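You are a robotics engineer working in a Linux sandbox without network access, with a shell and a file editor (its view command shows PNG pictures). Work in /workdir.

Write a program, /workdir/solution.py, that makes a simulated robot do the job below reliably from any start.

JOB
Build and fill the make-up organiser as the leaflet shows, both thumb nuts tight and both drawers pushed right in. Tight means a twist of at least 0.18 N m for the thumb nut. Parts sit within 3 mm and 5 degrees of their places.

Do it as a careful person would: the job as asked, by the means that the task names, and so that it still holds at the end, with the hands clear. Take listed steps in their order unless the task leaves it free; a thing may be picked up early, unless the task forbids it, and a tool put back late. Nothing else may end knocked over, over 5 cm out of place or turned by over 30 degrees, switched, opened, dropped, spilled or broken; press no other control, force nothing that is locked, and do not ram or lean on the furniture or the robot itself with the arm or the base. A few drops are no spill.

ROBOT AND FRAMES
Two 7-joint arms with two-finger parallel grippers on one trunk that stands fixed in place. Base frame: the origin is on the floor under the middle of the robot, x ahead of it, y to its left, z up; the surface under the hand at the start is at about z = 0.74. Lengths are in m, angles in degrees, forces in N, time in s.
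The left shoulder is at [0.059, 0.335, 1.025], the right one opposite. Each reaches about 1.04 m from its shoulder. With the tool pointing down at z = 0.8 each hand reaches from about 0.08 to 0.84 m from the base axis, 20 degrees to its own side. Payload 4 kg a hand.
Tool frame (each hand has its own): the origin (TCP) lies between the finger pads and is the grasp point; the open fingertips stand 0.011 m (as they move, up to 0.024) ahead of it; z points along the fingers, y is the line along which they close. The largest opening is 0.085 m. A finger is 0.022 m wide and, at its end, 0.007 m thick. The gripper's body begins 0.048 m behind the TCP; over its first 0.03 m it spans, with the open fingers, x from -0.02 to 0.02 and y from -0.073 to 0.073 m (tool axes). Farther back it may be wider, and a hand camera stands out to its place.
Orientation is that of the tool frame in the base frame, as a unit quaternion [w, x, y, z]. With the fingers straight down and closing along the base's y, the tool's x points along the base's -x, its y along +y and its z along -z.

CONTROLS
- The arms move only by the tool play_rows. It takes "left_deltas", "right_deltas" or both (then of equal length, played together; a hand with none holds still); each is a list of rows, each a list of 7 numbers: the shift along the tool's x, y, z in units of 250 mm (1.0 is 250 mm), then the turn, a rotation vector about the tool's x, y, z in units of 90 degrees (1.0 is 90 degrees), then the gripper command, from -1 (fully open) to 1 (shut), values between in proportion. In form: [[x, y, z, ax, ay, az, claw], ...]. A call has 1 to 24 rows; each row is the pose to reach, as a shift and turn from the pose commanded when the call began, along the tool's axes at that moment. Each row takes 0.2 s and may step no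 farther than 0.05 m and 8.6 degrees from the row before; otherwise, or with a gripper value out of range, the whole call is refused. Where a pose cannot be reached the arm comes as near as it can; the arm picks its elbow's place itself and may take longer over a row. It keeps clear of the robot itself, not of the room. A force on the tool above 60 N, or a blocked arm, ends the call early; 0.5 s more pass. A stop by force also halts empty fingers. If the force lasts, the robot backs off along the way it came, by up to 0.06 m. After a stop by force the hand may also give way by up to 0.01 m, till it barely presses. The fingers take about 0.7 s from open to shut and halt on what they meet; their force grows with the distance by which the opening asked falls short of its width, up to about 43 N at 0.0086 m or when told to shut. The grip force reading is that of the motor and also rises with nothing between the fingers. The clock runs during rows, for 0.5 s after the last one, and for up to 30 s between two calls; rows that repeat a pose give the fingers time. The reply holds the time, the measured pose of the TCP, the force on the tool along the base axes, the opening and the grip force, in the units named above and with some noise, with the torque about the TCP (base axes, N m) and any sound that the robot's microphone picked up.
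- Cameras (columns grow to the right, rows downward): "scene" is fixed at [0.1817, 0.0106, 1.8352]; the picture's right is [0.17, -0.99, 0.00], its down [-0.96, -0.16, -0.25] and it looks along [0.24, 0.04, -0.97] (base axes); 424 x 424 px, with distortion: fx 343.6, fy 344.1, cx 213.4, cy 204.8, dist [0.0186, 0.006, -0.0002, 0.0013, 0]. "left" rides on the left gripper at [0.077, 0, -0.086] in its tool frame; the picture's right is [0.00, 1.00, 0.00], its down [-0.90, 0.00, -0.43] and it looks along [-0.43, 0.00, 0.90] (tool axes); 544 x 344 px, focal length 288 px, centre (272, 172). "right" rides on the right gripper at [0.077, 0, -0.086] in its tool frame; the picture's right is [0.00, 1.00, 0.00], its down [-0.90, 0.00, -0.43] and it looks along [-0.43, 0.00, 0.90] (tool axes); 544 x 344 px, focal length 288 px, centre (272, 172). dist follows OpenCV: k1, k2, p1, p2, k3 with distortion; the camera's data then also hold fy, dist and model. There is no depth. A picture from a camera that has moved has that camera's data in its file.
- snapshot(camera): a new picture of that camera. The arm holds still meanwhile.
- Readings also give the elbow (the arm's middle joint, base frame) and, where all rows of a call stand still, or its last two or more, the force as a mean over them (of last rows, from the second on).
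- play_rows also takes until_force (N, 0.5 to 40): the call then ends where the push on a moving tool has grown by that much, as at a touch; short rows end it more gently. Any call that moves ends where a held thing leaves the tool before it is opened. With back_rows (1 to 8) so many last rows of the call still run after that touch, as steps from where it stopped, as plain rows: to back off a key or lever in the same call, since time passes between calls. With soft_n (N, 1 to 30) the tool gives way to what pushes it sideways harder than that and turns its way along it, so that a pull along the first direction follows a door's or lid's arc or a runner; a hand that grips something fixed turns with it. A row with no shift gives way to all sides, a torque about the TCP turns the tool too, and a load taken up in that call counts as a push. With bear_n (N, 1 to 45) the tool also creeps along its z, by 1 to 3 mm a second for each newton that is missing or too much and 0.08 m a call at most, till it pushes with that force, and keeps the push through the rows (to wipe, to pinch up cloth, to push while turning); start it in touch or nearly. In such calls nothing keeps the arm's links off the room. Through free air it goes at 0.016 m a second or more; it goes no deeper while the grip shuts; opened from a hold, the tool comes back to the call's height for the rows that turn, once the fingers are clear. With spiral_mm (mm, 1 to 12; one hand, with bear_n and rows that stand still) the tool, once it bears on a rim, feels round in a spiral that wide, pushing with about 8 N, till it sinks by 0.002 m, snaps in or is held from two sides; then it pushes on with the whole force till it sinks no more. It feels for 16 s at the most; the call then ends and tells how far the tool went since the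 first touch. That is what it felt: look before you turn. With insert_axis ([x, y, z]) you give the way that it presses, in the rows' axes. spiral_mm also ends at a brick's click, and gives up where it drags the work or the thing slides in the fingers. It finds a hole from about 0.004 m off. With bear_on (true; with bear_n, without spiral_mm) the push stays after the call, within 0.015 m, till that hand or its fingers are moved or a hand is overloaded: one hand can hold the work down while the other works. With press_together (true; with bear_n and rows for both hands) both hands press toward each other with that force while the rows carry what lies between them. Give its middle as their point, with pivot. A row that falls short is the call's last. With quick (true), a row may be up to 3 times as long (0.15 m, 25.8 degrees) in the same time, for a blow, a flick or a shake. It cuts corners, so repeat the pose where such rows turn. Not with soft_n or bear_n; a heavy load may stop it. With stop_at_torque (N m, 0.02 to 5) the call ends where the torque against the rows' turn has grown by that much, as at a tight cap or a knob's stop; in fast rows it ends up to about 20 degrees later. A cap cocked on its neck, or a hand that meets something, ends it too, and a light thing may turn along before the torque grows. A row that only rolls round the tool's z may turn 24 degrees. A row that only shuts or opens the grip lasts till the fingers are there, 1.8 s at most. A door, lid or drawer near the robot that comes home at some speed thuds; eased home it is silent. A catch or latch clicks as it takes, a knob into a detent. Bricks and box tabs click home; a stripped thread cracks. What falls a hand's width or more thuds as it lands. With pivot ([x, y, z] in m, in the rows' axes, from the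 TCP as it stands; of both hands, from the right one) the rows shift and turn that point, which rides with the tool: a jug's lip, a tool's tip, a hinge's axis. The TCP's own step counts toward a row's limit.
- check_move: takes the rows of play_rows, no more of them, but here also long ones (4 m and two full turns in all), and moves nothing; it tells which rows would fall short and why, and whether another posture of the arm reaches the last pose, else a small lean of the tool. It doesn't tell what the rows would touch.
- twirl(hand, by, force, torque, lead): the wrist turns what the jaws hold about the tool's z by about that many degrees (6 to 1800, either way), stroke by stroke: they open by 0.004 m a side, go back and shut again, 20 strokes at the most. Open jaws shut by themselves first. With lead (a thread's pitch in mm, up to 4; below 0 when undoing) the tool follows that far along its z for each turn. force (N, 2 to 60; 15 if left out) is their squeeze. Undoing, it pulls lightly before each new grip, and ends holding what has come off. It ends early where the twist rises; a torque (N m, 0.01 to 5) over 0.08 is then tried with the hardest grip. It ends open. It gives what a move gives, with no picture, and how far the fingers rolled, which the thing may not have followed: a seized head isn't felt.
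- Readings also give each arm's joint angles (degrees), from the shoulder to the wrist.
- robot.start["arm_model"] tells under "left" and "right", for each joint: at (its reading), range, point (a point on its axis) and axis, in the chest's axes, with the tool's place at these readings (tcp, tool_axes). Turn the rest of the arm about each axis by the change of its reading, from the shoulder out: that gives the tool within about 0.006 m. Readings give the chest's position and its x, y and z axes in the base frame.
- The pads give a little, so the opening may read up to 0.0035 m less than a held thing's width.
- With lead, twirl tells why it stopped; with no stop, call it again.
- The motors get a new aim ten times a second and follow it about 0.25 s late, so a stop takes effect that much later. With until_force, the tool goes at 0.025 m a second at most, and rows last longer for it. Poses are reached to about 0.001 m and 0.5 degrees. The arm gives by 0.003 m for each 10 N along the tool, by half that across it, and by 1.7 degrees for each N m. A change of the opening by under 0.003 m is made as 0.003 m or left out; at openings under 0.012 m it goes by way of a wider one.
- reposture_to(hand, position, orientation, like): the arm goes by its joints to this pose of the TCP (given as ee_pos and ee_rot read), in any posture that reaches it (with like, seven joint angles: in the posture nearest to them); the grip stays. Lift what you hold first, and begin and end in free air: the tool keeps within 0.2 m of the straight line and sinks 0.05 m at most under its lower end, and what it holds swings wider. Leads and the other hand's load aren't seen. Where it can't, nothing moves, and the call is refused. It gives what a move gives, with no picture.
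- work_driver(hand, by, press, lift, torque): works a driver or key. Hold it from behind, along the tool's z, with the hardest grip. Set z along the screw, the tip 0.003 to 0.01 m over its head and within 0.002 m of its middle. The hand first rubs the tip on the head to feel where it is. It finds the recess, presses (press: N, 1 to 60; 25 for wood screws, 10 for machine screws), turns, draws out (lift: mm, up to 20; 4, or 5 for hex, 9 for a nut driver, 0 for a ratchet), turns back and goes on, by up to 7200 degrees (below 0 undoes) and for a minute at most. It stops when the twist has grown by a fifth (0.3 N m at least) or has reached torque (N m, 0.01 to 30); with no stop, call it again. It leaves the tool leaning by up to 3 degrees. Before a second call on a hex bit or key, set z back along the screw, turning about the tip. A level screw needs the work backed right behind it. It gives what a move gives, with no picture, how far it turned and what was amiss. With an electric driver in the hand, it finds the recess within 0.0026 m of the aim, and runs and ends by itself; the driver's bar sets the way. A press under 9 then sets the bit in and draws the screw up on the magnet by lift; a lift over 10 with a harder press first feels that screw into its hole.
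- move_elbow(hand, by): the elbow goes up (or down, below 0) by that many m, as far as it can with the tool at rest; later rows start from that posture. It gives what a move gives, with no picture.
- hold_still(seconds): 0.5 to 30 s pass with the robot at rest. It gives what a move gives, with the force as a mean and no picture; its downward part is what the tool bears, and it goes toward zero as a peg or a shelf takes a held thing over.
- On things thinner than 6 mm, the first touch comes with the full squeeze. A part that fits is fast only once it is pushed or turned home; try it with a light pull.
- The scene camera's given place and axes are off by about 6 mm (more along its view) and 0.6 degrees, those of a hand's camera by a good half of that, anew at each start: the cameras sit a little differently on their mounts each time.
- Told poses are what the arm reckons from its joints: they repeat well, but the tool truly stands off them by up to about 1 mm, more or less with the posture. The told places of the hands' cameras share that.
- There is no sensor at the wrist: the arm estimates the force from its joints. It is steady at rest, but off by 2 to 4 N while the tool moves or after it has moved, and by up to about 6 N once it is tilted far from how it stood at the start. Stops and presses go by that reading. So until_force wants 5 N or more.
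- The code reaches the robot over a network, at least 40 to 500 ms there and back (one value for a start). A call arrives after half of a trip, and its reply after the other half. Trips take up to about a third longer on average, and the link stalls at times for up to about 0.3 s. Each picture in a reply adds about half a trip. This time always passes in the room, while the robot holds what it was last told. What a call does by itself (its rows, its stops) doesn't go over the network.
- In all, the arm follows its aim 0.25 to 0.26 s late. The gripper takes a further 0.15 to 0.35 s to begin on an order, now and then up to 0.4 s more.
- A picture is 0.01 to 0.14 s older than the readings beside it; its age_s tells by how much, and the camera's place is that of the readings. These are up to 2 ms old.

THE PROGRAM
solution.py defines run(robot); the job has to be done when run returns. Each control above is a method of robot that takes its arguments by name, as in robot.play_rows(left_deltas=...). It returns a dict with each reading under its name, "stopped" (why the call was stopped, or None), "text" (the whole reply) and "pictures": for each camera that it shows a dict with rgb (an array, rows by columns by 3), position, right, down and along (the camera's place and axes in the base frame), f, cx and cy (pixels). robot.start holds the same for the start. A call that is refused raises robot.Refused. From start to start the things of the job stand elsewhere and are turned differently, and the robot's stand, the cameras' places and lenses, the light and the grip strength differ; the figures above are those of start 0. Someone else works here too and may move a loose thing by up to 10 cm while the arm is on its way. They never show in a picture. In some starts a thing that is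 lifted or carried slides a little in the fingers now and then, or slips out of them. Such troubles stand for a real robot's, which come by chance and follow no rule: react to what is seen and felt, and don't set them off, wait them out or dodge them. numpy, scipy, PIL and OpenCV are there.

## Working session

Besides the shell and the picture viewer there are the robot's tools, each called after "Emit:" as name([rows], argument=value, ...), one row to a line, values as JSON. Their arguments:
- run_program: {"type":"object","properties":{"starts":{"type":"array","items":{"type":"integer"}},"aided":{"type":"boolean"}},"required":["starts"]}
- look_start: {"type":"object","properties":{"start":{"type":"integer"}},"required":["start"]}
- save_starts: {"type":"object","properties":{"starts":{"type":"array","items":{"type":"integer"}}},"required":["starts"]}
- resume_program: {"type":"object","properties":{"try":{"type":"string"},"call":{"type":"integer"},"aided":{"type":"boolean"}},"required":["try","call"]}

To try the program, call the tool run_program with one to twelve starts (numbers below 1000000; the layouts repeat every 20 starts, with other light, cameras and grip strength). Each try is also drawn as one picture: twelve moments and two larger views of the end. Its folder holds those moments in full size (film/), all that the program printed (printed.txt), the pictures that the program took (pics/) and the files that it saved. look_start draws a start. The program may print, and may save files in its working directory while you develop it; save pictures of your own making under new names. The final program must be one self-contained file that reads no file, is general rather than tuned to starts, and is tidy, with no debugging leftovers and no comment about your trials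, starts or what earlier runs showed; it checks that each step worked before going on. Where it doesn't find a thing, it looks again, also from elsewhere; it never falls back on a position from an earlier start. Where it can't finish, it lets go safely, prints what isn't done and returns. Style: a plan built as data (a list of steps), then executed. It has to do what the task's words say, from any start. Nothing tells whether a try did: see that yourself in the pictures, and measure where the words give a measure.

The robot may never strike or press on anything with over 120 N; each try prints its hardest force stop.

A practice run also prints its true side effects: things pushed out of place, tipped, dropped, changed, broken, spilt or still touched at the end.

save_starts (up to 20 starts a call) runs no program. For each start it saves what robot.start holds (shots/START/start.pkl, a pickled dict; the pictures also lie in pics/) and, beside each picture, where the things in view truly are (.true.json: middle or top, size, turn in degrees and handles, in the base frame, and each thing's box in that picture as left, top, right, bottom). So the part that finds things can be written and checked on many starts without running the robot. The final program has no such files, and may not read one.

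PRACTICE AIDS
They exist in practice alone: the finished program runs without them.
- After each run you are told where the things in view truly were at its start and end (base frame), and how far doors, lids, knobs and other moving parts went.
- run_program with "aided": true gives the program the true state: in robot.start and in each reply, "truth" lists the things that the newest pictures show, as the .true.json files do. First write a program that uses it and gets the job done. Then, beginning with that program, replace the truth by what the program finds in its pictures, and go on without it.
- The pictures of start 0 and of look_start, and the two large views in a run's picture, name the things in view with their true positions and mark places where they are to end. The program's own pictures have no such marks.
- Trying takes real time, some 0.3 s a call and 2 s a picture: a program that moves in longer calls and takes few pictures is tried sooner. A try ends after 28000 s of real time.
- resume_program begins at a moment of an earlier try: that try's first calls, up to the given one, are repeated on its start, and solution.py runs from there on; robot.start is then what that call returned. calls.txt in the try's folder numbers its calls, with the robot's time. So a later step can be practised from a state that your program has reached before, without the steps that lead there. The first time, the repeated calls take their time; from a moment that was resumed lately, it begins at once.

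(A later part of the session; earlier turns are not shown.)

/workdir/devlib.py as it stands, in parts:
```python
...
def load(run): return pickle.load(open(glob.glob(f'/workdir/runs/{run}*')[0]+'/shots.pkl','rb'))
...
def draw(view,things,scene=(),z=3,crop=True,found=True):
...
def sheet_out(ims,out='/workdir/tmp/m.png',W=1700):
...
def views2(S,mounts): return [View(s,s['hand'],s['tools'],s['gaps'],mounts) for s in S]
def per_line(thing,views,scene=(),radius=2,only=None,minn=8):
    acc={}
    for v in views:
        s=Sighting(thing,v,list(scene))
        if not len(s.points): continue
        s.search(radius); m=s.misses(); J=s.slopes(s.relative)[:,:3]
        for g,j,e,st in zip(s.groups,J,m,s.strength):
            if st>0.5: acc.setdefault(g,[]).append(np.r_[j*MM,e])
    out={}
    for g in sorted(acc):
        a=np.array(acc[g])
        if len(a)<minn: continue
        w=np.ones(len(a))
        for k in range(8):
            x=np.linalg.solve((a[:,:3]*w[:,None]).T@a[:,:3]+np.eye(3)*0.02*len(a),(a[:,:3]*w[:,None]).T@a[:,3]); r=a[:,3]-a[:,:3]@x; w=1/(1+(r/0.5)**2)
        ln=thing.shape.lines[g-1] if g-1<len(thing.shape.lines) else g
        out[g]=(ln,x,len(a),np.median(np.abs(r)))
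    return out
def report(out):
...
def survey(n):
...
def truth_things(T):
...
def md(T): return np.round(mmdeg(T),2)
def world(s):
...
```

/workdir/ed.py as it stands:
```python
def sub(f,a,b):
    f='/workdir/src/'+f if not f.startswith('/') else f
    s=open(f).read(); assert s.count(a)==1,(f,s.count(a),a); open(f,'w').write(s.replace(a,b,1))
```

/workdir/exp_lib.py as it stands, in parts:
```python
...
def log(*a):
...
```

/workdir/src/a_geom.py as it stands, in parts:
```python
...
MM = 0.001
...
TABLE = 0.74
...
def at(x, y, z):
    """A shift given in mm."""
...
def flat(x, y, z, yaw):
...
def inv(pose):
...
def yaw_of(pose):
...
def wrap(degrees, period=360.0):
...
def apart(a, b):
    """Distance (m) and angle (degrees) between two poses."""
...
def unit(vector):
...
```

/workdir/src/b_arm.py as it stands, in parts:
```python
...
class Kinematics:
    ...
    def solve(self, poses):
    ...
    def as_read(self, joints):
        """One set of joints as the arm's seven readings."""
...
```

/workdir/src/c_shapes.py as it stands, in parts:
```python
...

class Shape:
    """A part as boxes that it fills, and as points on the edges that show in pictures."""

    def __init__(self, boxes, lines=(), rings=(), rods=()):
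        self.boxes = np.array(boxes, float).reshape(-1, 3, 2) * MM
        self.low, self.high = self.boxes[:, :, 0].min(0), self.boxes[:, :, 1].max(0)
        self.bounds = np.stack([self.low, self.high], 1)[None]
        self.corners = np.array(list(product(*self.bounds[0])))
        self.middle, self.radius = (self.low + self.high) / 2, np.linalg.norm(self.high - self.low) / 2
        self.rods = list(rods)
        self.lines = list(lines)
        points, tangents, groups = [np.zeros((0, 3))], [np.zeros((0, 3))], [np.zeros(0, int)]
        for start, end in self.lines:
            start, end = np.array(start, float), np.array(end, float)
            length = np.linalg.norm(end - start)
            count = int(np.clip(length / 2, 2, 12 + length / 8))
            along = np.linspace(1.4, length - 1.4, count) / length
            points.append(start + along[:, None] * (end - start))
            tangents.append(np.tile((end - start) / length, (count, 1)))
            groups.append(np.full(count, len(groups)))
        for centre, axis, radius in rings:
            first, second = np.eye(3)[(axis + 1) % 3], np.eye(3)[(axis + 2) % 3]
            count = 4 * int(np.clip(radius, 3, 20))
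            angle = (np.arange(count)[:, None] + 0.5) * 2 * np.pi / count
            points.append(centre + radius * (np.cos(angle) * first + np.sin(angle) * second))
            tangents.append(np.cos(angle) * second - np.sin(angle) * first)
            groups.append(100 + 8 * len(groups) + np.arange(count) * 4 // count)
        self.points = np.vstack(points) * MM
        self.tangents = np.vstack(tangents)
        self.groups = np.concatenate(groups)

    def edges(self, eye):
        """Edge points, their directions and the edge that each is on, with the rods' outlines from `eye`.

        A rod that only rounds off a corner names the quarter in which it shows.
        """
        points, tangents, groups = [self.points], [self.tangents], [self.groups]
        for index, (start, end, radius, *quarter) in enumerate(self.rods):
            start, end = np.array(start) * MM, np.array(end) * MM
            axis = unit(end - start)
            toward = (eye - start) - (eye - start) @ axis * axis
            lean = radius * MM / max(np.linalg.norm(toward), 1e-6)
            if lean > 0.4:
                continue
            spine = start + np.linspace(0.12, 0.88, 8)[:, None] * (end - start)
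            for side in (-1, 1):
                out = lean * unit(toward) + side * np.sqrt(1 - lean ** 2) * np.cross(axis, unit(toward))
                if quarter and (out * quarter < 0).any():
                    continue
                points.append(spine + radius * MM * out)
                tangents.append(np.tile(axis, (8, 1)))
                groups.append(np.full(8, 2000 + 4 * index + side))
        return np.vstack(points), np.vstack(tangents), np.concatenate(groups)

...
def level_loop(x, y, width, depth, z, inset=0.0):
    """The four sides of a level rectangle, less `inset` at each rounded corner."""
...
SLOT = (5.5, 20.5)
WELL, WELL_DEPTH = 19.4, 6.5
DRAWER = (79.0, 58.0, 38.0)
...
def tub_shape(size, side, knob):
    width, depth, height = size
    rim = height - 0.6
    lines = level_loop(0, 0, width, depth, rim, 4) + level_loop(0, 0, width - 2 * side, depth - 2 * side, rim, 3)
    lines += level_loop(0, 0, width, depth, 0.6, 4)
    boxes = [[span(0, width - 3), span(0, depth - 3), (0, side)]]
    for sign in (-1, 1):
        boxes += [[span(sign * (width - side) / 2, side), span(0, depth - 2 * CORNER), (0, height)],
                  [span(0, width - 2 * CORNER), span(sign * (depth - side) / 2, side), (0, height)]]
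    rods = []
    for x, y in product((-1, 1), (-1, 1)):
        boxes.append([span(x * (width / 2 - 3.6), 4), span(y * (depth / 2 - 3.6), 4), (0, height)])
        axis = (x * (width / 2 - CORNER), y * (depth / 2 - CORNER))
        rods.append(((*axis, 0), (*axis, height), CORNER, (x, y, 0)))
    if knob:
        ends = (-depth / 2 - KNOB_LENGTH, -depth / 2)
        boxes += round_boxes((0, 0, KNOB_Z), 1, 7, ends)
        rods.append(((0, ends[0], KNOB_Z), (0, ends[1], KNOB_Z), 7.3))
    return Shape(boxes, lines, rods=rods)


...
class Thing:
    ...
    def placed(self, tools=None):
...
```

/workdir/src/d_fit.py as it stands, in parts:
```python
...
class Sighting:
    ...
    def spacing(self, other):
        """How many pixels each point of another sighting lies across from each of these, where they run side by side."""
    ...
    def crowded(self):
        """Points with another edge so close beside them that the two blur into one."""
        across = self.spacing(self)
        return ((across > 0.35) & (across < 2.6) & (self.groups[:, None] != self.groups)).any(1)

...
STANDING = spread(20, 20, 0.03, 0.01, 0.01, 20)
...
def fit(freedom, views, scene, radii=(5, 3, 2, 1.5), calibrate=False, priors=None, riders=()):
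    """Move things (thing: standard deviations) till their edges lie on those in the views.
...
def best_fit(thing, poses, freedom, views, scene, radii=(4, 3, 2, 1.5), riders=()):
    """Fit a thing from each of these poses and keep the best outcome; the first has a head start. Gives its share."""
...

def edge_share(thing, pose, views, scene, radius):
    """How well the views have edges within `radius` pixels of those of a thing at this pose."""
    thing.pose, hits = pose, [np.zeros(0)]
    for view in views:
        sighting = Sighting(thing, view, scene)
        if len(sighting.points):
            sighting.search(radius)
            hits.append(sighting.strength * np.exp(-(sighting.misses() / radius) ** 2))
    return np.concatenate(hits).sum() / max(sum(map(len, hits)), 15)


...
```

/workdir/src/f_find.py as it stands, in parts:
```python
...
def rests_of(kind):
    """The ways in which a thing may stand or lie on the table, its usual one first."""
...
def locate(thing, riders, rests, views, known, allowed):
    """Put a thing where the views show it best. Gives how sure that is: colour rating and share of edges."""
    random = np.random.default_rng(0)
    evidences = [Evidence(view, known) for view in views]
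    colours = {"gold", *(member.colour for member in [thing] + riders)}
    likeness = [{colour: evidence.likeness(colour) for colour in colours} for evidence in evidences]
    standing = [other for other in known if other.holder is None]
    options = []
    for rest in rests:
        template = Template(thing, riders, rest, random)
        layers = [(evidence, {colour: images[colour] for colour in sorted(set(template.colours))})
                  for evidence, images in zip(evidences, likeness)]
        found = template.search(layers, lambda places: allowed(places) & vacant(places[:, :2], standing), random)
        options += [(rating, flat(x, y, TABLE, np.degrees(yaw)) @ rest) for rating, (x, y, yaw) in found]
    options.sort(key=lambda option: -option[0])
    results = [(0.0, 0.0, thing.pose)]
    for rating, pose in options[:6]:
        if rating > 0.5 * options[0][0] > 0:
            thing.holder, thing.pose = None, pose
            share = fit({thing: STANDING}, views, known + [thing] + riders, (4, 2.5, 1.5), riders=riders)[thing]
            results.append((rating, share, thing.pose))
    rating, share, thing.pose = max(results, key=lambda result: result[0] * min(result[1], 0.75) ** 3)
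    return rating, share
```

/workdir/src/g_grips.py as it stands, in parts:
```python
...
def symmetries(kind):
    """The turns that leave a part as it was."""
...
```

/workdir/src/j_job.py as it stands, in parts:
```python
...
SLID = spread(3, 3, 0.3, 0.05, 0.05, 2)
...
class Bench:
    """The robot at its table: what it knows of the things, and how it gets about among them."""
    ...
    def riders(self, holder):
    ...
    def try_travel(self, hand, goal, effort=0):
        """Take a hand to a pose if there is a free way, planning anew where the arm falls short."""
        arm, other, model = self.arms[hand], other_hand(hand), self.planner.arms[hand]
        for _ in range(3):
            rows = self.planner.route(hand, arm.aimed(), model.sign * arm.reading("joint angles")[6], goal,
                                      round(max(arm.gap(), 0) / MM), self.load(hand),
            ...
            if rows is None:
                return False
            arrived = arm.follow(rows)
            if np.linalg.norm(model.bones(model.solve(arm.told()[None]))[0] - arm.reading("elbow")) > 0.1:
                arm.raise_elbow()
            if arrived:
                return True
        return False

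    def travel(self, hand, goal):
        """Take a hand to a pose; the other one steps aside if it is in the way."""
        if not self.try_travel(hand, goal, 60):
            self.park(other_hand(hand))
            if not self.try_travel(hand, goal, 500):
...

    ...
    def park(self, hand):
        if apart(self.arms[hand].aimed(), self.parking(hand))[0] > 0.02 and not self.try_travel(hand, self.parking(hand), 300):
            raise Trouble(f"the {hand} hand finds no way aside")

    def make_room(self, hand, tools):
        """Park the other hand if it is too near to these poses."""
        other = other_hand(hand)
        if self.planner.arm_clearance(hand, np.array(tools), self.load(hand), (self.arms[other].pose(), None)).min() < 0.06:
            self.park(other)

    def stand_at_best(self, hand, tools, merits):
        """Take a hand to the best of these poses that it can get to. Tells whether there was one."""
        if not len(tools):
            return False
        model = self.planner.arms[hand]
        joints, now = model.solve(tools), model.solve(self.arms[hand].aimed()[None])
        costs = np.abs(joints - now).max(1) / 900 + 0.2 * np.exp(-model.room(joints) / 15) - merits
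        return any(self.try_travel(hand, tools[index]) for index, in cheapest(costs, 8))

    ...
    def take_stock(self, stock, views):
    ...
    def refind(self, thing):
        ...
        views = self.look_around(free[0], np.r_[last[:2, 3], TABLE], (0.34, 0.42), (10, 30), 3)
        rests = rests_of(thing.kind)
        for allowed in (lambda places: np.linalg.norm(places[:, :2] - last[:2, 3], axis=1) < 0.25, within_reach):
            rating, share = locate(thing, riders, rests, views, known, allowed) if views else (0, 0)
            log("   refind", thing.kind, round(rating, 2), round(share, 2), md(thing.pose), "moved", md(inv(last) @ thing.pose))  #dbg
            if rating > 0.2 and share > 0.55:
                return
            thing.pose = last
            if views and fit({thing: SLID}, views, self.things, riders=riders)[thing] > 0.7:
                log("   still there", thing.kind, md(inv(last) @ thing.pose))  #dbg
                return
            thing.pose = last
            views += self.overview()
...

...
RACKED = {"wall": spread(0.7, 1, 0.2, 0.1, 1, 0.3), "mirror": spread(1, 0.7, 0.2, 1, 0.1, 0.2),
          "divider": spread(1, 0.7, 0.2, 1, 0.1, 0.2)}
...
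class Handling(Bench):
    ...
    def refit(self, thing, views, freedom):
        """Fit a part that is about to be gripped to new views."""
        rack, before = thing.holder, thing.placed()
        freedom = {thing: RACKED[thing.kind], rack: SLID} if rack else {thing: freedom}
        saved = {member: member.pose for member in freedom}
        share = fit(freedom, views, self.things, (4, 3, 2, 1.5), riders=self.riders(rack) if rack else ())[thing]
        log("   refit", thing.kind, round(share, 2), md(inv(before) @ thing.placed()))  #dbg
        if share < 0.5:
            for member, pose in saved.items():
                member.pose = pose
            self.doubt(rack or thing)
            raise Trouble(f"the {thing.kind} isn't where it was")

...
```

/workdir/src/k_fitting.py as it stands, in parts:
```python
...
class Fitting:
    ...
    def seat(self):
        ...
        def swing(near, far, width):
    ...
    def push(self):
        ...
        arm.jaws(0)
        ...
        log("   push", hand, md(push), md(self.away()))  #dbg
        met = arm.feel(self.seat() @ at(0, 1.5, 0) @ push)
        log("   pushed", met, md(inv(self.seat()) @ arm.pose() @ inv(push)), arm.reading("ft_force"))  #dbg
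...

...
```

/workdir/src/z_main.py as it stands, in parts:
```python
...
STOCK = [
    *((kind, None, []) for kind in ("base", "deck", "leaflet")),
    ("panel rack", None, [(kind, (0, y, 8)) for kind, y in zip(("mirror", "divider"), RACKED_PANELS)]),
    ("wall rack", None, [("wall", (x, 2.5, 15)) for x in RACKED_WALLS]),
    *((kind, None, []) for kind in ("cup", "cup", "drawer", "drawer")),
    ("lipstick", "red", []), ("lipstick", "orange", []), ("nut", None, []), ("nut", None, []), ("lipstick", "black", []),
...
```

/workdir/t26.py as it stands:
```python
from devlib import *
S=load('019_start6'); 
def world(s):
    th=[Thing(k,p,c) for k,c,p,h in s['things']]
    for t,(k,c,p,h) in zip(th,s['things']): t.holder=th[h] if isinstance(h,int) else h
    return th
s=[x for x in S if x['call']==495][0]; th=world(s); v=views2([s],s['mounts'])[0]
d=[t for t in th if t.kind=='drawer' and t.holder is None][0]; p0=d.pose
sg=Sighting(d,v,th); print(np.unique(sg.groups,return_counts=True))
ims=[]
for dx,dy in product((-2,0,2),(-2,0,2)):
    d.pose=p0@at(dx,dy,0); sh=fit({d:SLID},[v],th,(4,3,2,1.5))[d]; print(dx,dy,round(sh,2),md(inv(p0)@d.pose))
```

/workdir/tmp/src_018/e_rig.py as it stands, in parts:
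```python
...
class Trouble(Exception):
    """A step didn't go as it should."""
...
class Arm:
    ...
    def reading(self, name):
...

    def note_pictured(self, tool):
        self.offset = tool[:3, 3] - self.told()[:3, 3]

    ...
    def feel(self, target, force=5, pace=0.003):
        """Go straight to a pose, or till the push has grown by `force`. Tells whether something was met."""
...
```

```bash
cd /workdir && cat > tmp/e1.py <<'EOF'
from ed import sub
sub('c_shapes.py','WELL, WELL_DEPTH = 19.4, 6.5','WELL, WELL_DEPTH = 19.4, 8.0')
sub('k_fitting.py','met = arm.feel(self.seat() @ at(0, 1.5, 0) @ push)','met = arm.feel(self.seat() @ at(0, 3, 0) @ push)')
sub('d_fit.py','''def edge_share(''','''def nearby(pose):
    """A pose and those a wall's thickness beside it, from which a fit may settle on other edges."""
    return [pose @ at(x, y, 0) for x, y in product((0, -2.4, 2.4), repeat=2)]


def edge_share(''')
sub('j_job.py','''        rack, before = thing.holder, thing.placed()
        freedom = {thing: RACKED[thing.kind], rack: SLID} if rack else {thing: freedom}
        saved = {member: member.pose for member in freedom}
        share = fit(freedom, views, self.things, (4, 3, 2, 1.5), riders=self.riders(rack) if rack else ())[thing]
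        log("   refit", thing.kind, round(share, 2), md(inv(before) @ thing.placed()))  #dbg
        if share < 0.5:
            for member, pose in saved.items():
                member.pose = pose
''','''        rack = thing.holder
        before = thing.placed()  #dbg
        saved = {member: member.pose for member in (thing, rack or thing)}
        if rack:
            share = fit({thing: RACKED[thing.kind], rack: SLID}, views, self.things, (4, 3, 2, 1.5), riders=self.riders(rack))[thing]
        else:
            share = best_fit(thing, nearby(thing.pose), freedom, views, self.things)
        log("   refit", thing.kind, round(share, 2), md(inv(before) @ thing.placed()))  #dbg
        if share < 0.5:
            for member, pose in saved.items():
                member.pose = pose
''')
sub('j_job.py','''        rests = rests_of(thing.kind)
        for allowed in (lambda places: np.linalg.norm(places[:, :2] - last[:2, 3], axis=1) < 0.25, within_reach):
            rating, share = locate(thing, riders, rests, views, known, allowed) if views else (0, 0)
            log("   refind", thing.kind, round(rating, 2), round(share, 2), md(thing.pose), "moved", md(inv(last) @ thing.pose))  #dbg
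            if rating > 0.2 and share > 0.55:
                return
            thing.pose = last
            if views and fit({thing: SLID}, views, self.things, riders=riders)[thing] > 0.7:
                log("   still there", thing.kind, md(inv(last) @ thing.pose))  #dbg
                return
''','''        for allowed in (lambda places: np.linalg.norm(places[:, :2] - last[:2, 3], axis=1) < 0.25, within_reach):
            rating, share = locate(thing, riders, rests_of(thing.kind), views, known, allowed) if views else (0, 0)
            log("   refind", thing.kind, round(rating, 2), round(share, 2), md(thing.pose), "moved", md(inv(last) @ thing.pose))  #dbg
            if rating > 0.2 and share > 0.55:
                return
            if views and best_fit(thing, nearby(last), SLID, views, self.things, riders=riders) > 0.7:
                log("   still there", thing.kind, md(inv(last) @ thing.pose))  #dbg
                return
''')
sub('f_find.py','''        options += [(rating, flat(x, y, TABLE, np.degrees(yaw)) @ rest) for rating, (x, y, yaw) in found]''','''        options += [(rating * (1 if rest is rests[0] else 0.8), flat(x, y, TABLE, np.degrees(yaw)) @ rest)
                    for rating, (x, y, yaw) in found]''')
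sub('f_find.py','result[0] * min(result[1], 0.75) ** 3','result[0] * min(result[1], 0.85) ** 3')
sub('j_job.py','''        """Take a hand to a pose; the other one steps aside if it is in the way."""
        if not''','''        """Take a hand to a pose; the other one steps aside if it is in the way."""
        self.unwind(hand)
        if not''')
sub('j_job.py','''            raise Trouble(f"the {hand} hand finds no way aside")
''','''            raise Trouble(f"the {hand} hand finds no way aside")
        if self.arms[hand].wound_up():
            self.swing_to_parking(hand)

    def swing_to_parking(self, hand):
        model, parking = self.planner.arms[hand], self.parking(hand)
        self.arms[hand].swing(parking, model.as_read(model.solve(parking[None])[0]))

    def unwind(self, hand):
        if self.arms[hand].wound_up():
            log("   unwind", hand, self.arms[hand].reading("joint angles"))  #dbg
            with suppress(Trouble):
                self.park(hand)
''')
sub('j_job.py','''            model = self.planner.arms[hand]
            arm.swing(self.parking(hand), model.as_read(model.solve(self.parking(hand)[None])[0]))
''','''            self.swing_to_parking(hand)
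''')
sub('j_job.py','''            return False
        model = self.planner.arms[hand]
        joints, now''','''            return False
        self.unwind(hand)
        model = self.planner.arms[hand]
        joints, now''')
sub('e_rig.py','''    def note_pictured(''','''    def wound_up(self):
        """Whether the upper arm has rolled so far that the shoulder may run into its stop."""
        return abs(self.reading("joint angles")[2]) > 95

    def note_pictured(''')
EOF
python tmp/e1.py && python mk.py && cat > t27.py <<'EOF'
from devlib import *
S=load('019_start6')
ss=[x for x in S if 498<x['call']<=511]; th=world(ss[0]); V=views2(ss,ss[0]['mounts'])
d=[t for t in th if t.kind=='drawer' and t.holder is None][0]; p0=d.pose
known=[t for t in th if t is not d]
for r in rests_of('drawer'):
    d.pose=p0; print(np.round(locate(d,[],[r],V,known,lambda p: np.linalg.norm(p[:,:2]-p0[:2,3],axis=1)<.25),2),md(inv(p0)@d.pose))
d.pose=p0; print(np.round(locate(d,[],rests_of('drawer'),V,known,lambda p: np.linalg.norm(p[:,:2]-p0[:2,3],axis=1)<.25),2),md(inv(p0)@d.pose))
EOF
OMP_NUM_THREADS=1 python t27.py
```

```text
[0.58 0.73] [ 0.38 -1.59 -0.   -0.01  0.   -0.5 ]
[0.55 0.77] [   0.84   -1.67   38.     -1.09 -179.99    0.01]
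[0.27 0.44] [   4.47   15.6    28.99   -1.41 -126.62  126.64]
[0.22 0.58] [ -0.42  -8.85  39.51 -68.62  69.72  68.61]
[0.22 0.44] [ -0.26  28.44  39.49  68.85 -69.54  68.86]
[0.44 0.77] [   0.8    -1.67   38.     -1.03 -179.99    0.01]
```

```bash
cd /workdir && cat > t27.py <<'EOF'
from devlib import *
S=load('019_start6')
ss=[x for x in S if 498<x['call']<=511]; th=world(ss[0]); V=views2(ss,ss[0]['mounts'])
d=[t for t in th if t.kind=='drawer' and t.holder is None][0]; p0=d.pose
print(best_fit(d,nearby(p0),SLID,V,th),md(inv(p0)@d.pose))
ims=[draw(v,[d],th,z=6) for v in V]
sheet_out(ims,W=1750)
report(per_line(d,V,th))
EOF
OMP_NUM_THREADS=1 python t27.py
```

```text
0.7426470588235294 [ 0.39 -1.53  0.27  0.   -0.   -0.5 ]
9 [-35.5,-29.,0.6][,35.5,-29.,0.6] [0.   1.26 0.6 ] 9 0.46
10 [-35.5,29.,0.6][35.5,29.,0.6] [0.   0.07 0.35] 39 0.09
2001  [-0.4  -0.25 -0.  ] 8 0.16
2009  [ 0.2 -0.1  0. ] 8 0.28
2011  [0.2  0.32 0.  ] 8 0.18
2015  [ 0.03 -0.    0.16] 9 0.06
2017  [-0.34 -0.    0.21] 16 0.14
```

View /workdir/tmp/m.png

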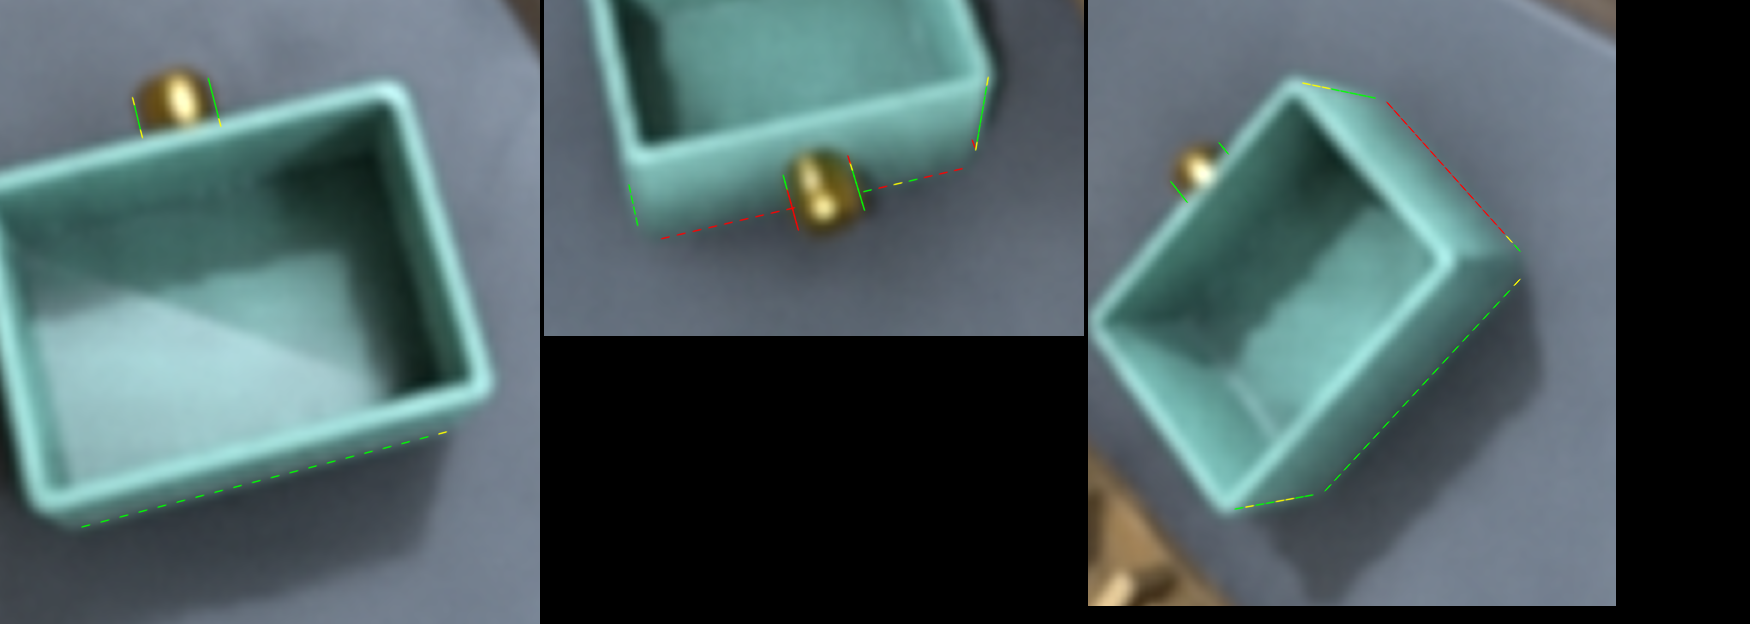

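```bash
cd /workdir && cat > tmp/e2.py <<'EOF'
from ed import sub
sub('c_shapes.py','''    """A part as boxes that it fills, and as points on the edges that show in pictures."""
''','''    """A part as boxes that it fills, and as points on the edges that show in pictures.

    A line on a rim also names the way in which the face below it looks: seen from behind that, it is an outline.
    """
''')
sub('c_shapes.py','''        points, tangents, groups = [np.zeros((0, 3))], [np.zeros((0, 3))], [np.zeros(0, int)]
        for start, end in self.lines:
''','''        points, tangents, groups = [np.zeros((0, 3))], [np.zeros((0, 3))], [np.zeros(0, int)]
        self.faces = np.zeros((OUTLINE, 3))
        for start, end, *face in self.lines:
            self.faces[len(groups)] = face or 0
''')
sub('c_shapes.py','''        points, tangents, groups = [self.points], [self.tangents], [self.groups]
''','''        outline = ((eye - self.points) * self.faces[self.groups]).sum(1) < 0
        points, tangents, groups = [self.points], [self.tangents], [self.groups + OUTLINE * outline]
''')
sub('c_shapes.py','np.full(8, 2000 + 4 * index + side)','np.full(8, 2 * OUTLINE + 4 * index + side)')
sub('c_shapes.py','''class Shape:
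''','''OUTLINE = 1000


class Shape:
''')
sub('c_shapes.py','''    rim = height - 0.6
    lines = level_loop(0, 0, width, depth, rim, 4) + level_loop(0, 0, width - 2 * side, depth - 2 * side, rim, 3)
    lines += level_loop(0, 0, width, depth, 0.6, 4)
''','''    lines = [(start, end, *sign * unit(np.add(start, end) * (1, 1, 0))) for sign, less, inset in ((1, 0, 4), (-1, 2 * side, 3))
             for start, end in level_loop(0, 0, width - less, depth - less, height - 0.6, inset)]
    lines += level_loop(0, 0, width, depth, 0.6, 4)
''')
sub('d_fit.py','''        """Points with another edge so close beside them that the two blur into one."""
        across = self.spacing(self)
        return ((across > 0.35) & (across < 2.6) & (self.groups[:, None] != self.groups)).any(1)''','''        """Points with another edge so close beside them that the two blur into one; an outline outshines a crease."""
        across, outline = self.spacing(self), self.groups >= OUTLINE
        return ((across > 0.35) & (across < 2.6) & (self.groups[:, None] != self.groups) & (outline[:, None] <= outline)).any(1)''')
EOF
python tmp/e2.py; sed -i 's/ln=thing.shape.lines\[g-1\] if g-1<len(thing.shape.lines) else g/ln=thing.shape.lines[g%1000-1] if g<2000 and g%1000-1<len(thing.shape.lines) else g/' devlib.py
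cat >> t27.py <<'EOF'
known=[t for t in th if t is not d]
for r in rests_of('drawer')[:2]:
    d.pose=p0; print(np.round(locate(d,[],[r],V,known,lambda p: np.linalg.norm(p[:,:2]-p0[:2,3],axis=1)<.25),2),md(inv(p0)@d.pose))
EOF
OMP_NUM_THREADS=1 python t27.py; OMP_NUM_THREADS=1 python t26.py
```

```text
0.8885714285714286 [ 0.61 -2.01  0.61  0.02  0.01 -0.76]
10 [-35.5,29.,0.6][35.5,29.,0.6] [-0.    0.68  0.33] 39 0.14
1001 [-35.5,-29.,37.4][,35.5,-29.,37.4] [0.   0.04 0.2 ] 40 0.08
1002 [-35.5,29.,37.4][35.5,29.,37.4] [0.   1.42 1.01] 20 0.07
1003 [-39.5,-25.,37.4][-39.5,25.,37.4] [-0.19 -0.    0.03] 18 0.07
1004 [,39.5,-25.,37.4][39.5,25.,37.4] [ 0.49  0.   -0.55] 54 0.17
1005 [-34.,-26.5,37.4][,34.,-26.5,37.4] [-0.    1.72  0.93] 20 0.07
1006 [-34.,26.5,37.4][34.,26.5,37.4] [-0.   -0.45  0.17] 33 0.14
1007 [-37.,-23.5,37.4][-37.,23.5,37.4] [ 0.67 -0.   -0.26] 23 0.19
2001  [-0.36 -0.23  0.  ] 8 0.15
2009  [-0.69  0.34 -0.  ] 8 0.27
2011  [0.37 0.58 0.  ] 8 0.24
2015  [ 0.41  0.   -0.21] 10 0.10
2017  [-0.13  0.   -0.46] 17 0.16
[0.48 0.81] [  0.93  -2.22   0.01   0.01   0.01 179.38]
[0.55 0.8 ] [   0.67   -1.76   38.     -0.72 -179.99    0.01]
(array([   2,    5,    7,    8,   10, 1001, 1003, 1004, 1006, 2005, 2011, 2015, 2017]), array([18, 20, 17, 17, 20, 20, 18, 18, 20,  1,  4,  3,  4]))
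-2 -2 0.83 [-0.65 -2.06 -0.11  0.05 -0.01 -0.03]
-2 0 0.73 [-0.61  0.43  0.    0.01 -0.   -0.15]
-2 2 0.59 [-0.58  2.21  0.03  0.   -0.   -0.15]
0 -2 0.83 [-0.64 -2.05 -0.11  0.05 -0.01 -0.06]
0 0 0.73 [-0.6   0.43  0.01  0.01 -0.   -0.17]
0 2 0.59 [-0.58  2.21  0.03  0.   -0.   -0.16]
2 -2 0.63 [ 1.99 -2.01 -0.06  0.05 -0.   -0.31]
2 0 0.32 [2.32 0.17 0.03 0.01 0.   0.96]
2 2 0.39 [ 2.05  2.11  0.02 -0.    0.   -0.17]
```

```bash
cd /workdir && sed -i 's/min(result\[1\], 0.85)/min(result[1], 0.75)/' src/f_find.py && grep -l "take_stock" *.py | head; ls -t t*.py | head -8; cat t22.py | head -40; ls tmp | head -60
```

```text
solution.py
t27.py
t26.py
t24.py
t25.py
t23.py
t22.py
t21.py
t20.py
from devlib import *
S=load('018')
def world(s):
    th=[Thing(k,p,c) for k,c,p,h in s['things']]
    for t,(k,c,p,h) in zip(th,s['things']): t.holder=th[h] if isinstance(h,int) else h
    th[10].pose=at(-43,0,0)
    return th
St=pickle.load(open(glob.glob('runs/018*')[0]+'/states.pkl','rb'))
ims=[]
for c in (540,544,550,584,588,612,616,437,441,445,449,484,488,492,496,680,684,688,694):
    i=[k for k,s in enumerate(S) if s['call']==c][0]
    st=St[max(k for k in St if k<c and St[k]['tag'].startswith('held'))]
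    out=[]
    for prior in (spread(1,.4,1,.5,1,.5),spread(1,.3,1,.2,1,.2)):
        th=world(S[i+2]); vs=views2(S[i:i+2],S[i]['mounts']); base=th[0]
        w0=world(S[i]); k=[j for j,t in enumerate(w0) if t.holder in HANDS][0]; cup=th[k]
        if cup.holder not in HANDS: cup.holder,cup.pose=w0[k].holder,w0[k].pose
        before=mmdeg(inv(base.pose)@cup.placed(vs[1].tools)); g,p,_=st['extra']['holds'][cup.holder]; cup.pose=p
        riders=[t for t in th if t.holder is base and t.kind in FRAME_PARTS]; t0=time.time()
        sh=fit({cup:prior,base:SLID},vs,th,(4,3,2,1.5),riders=riders)
        out+=[mmdeg(inv(base.pose)@cup.placed(vs[1].tools))[:3].round(1),mmdeg(cup.pose@g[0])[3:].round(1),round(sh[cup],2)]
    print(c,before[:3].round(1),*out,round(time.time()-t0,1))
a.txt
b.txt
colours.pkl
dryA.txt
dryB.txt
e00.png
e01.png
e02.png
e03.png
e04.png
e05.png
e06.png
e07.png
e08.png
e09.png
e1.py
e10.png
e11.png
e12.png
e13.png
e14.png
e15.png
e16.png
e17.png
e18.png
e19.png
e2.py
e20.png
e21.png
e22.png
e23.png
e24.png
e25.png
e26.png
e27.png
e28.png
e29.png
e30.png
e31.png
e32.png
e33.png
e34.png
e35.png
e36.png
e37.png
e38.png
e39.png
e40.png
e41.png
e47.png
e48.png
e49.png
e50.png
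e51.png
e52.png
e53.png
e54.png
e55.png
e56.png
e57.png
```

```bash
cd /workdir && grep -l "locate(" t*.py; cat dry.py | head -50; cat t12.py 2>/dev/null | head -40; cat runs/019_start6/calls.txt | head -3; ls runs/019_start6
```

```text
t13.py
t27.py
"""dry.py N...  kinematic dry run of the plan on layout N (tmp/worldN.pkl);  dry.py RUN:CALL from a checkpoint"""
import glob,pickle,sys,time,traceback
for f in sorted(glob.glob('/workdir/src/*.py')): exec(compile(open(f).read(),f,'exec'),globals())
np.set_printoptions(precision=2,suppress=True,linewidth=180)
DEV={}; VERB='-v' in sys.argv; OUT=[]
def log(*a):
    if a[0]=='!! trouble' and OUT[-1:]!=['[%s]'%a[1]]: OUT.append('[%s]'%a[1])
    if VERB: print(*a)
def md(T): v=to_vector(T); return np.round(np.r_[v[:3]*1000,np.degrees(v[3:])],1)
def called(*a): pass
def pictured(*a): pass
def checkpoint(job,tag): log('==',tag)
def fit(freedom,*a,**k): return {t:1.0 for t in freedom}
def locate(*a,**k): return 1,1
def seems_gone(*a): return False
class Fake:
    class Refused(Exception): pass
    def __init__(s,model,tools):
        s.model=model; s.tools=dict(tools); s.gap={h:.085 for h in HANDS}; s.width={h:0 for h in HANDS}; s.kin={h:Kinematics(model,h) for h in HANDS}; s.rows=0
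        s.start={**model,**s.read()}
    def read(s):
        r={'stopped':None,'text':'','clock':s.rows*.2}
        for h in HANDS:
            T=s.tools[h]; x,y,z,w=Rotation.from_matrix(T[:3,:3]).as_quat(); j=s.kin[h].solve(T[None])
            r.update({h+'_ee_pos':T[:3,3].copy(),h+'_ee_rot':[w,x,y,z],h+'_finger_gap':s.gap[h],h+'_joint angles':s.kin[h].as_read(j[0]),h+'_elbow':s.kin[h].bones(j)[0][0],h+'_ft_force':[0,0,0],h+'_wrist_torque':[0,0,0],h+'_finger_force':0})
        return r
    def play_rows(s,**k):
        for h in HANDS:
            if h+'_deltas' in k:
                R=np.array(k[h+'_deltas']); s.rows+=len(R)+3
                P=[np.eye(4)]+[from_vector(np.r_[r[:3]*.25,r[3:6]*np.pi/2]) for r in R]
                for a,b in zip(P,P[1:]):
                    d,an=apart(a,b)
                    if d>.05 or an>8.6 and not (d<.005 and an<24): raise s.Refused('step %.3f %.1f'%(d,an))
                s.tools[h]=s.tools[h]@P[-1]; s.gap[h]=(1-R[-1,6])/2*.085 or s.width[h]
        return s.read()
    def hold_still(s,**k): s.rows+=3; return s.read()
    def move_elbow(s,**k): return s.read()
    def twirl(s,hand,**k): s.gap[hand]=.035; return {**s.read(),'stopped':'torque asked'}
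    def snapshot(s,camera):
        C=s.tools[camera]@CAMERA_MOUNT; s.rows+=2
        return {'pictures':{camera:dict(rgb=np.zeros((8,8,3)),f=288,cx=272,cy=172,position=C[:3,3],right=C[:3,0],down=C[:3,1],along=C[:3,2])}}
def note(x): OUT.append(x); log('##',x)
def spy(cls,name,fn):
    old=getattr(cls,name)
    def new(self,*a,**k):
        return fn(old,self,*a,**k)
    setattr(cls,name,new)
def _grasp(old,self,hand,thing,grip,*a,**k):
    self.rig.robot.width[hand]=grip.width*MM; note(hand[0].upper()+thing.kind[:2]); return old(self,hand,thing,grip,*a,**k)
from devlib import *
MO=pickle.load(open('tmp/mounts20.pkl','rb'))
def boxes_on(v,pose,boxes,z=3,margin=.03):
    im=cv2.resize(v.rgb.astype(np.uint8),None,fx=z,fy=z,interpolation=cv2.INTER_CUBIC); allp=[]
    for b in boxes:
        cs=np.array([(x,y,zz) for x in b[0] for y in b[1] for zz in b[2]])*MM; p=(v.project(apply(pose,cs))+.5)*z-.5; allp.append(p)
        for i in range(8):
            for k in(1,2,4):
                if not i&k: cv2.line(im,tuple(np.round(p[i]*16).astype(int).tolist()),tuple(np.round(p[i|k]*16).astype(int).tolist()),(0,255,0),1,cv2.LINE_AA,4)
    P=np.vstack(allp); lo=np.maximum(P.min(0)-50,0).astype(int); hi=(P.max(0)+50).astype(int)
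    return im[lo[1]:hi[1],lo[0]:hi[0]]
if __name__=='__main__':
  ims=[]
  for n,vs,vp,vd in((7,(0,3),(4,6),(1,)),(13,(0,3),(5,7),())):
    V,T=survey(n); th=truth_things(T)
    for h in HANDS: V[0].mounts[h]=MO[n][h]
    W=[t for t in th if t.kind=='wall']; R=W[0].pose.copy(); R[:3,3]=np.mean([w.pose[:3,3] for w in W],0); R[2,3]=.74
    print([mmdeg(inv(R)@w.pose).round(1)[:3] for w in W])
    for i in vs: ims.append(boxes_on(V[i],R,[[(-84,84),(-50,50),(0,25)]]))
    m=[t for t in th if t.kind=='mirror'][0]; d=[t for t in th if t.kind=='divider'][0]; print(mmdeg(inv(m.pose)@d.pose))
    R=m.pose@shift(0,-.022,-.008)
    for i in vp: ims.append(boxes_on(V[i],R,[[(-90,90),(-42,42),(0,25)]]))
  sheet_out(ims,W=1700)
1 1.2 s play_rows
2 6.0 s reposture_to
3 7.1 s play_rows
calls.log
calls.txt
film
film.png
log.txt
pics
printed.txt
shots.pkl
solution.py
states.pkl
```

```bash
cd /workdir && python mk.py && cat > t28.py <<'EOF'
"""offline survey check on the saved overview pictures"""
from devlib import *
def log(*a): pass
for n in map(int,sys.argv[1:]):
    V,T=survey(n); b=Bench.__new__(Bench); b.things=[]; b.doubted=[]; t0=time.time(); b.take_stock(STOCK,V)
    fit({t:STANDING for t in b.things if t.holder is None and len(t.shape.points)},V,b.things,(3,2,1.5),calibrate=True)
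    out=[]
    for t in truth_things(T):
        c=min((o for o in b.things if o.kind==t.kind),key=lambda o:apart(o.placed(),t.pose)[0]); d=np.linalg.norm((c.placed()-t.pose)[:2,3])/MM
        y=abs(wrap(yaw_of(c.placed())-yaw_of(t.pose),360/len(symmetries(t.kind))))
        if d>2.5 or y>2 and t.kind!='nut': out.append((t.kind,round(d,1),round(y,1)))
    print(n,len(V),round(time.time()-t0),[t.kind for t in b.doubted],out,flush=True)
EOF
(OMP_NUM_THREADS=1 nohup python t28.py $(seq 0 19) > tmp/t28.txt 2>&1 &)
```

```text
(no output)
```

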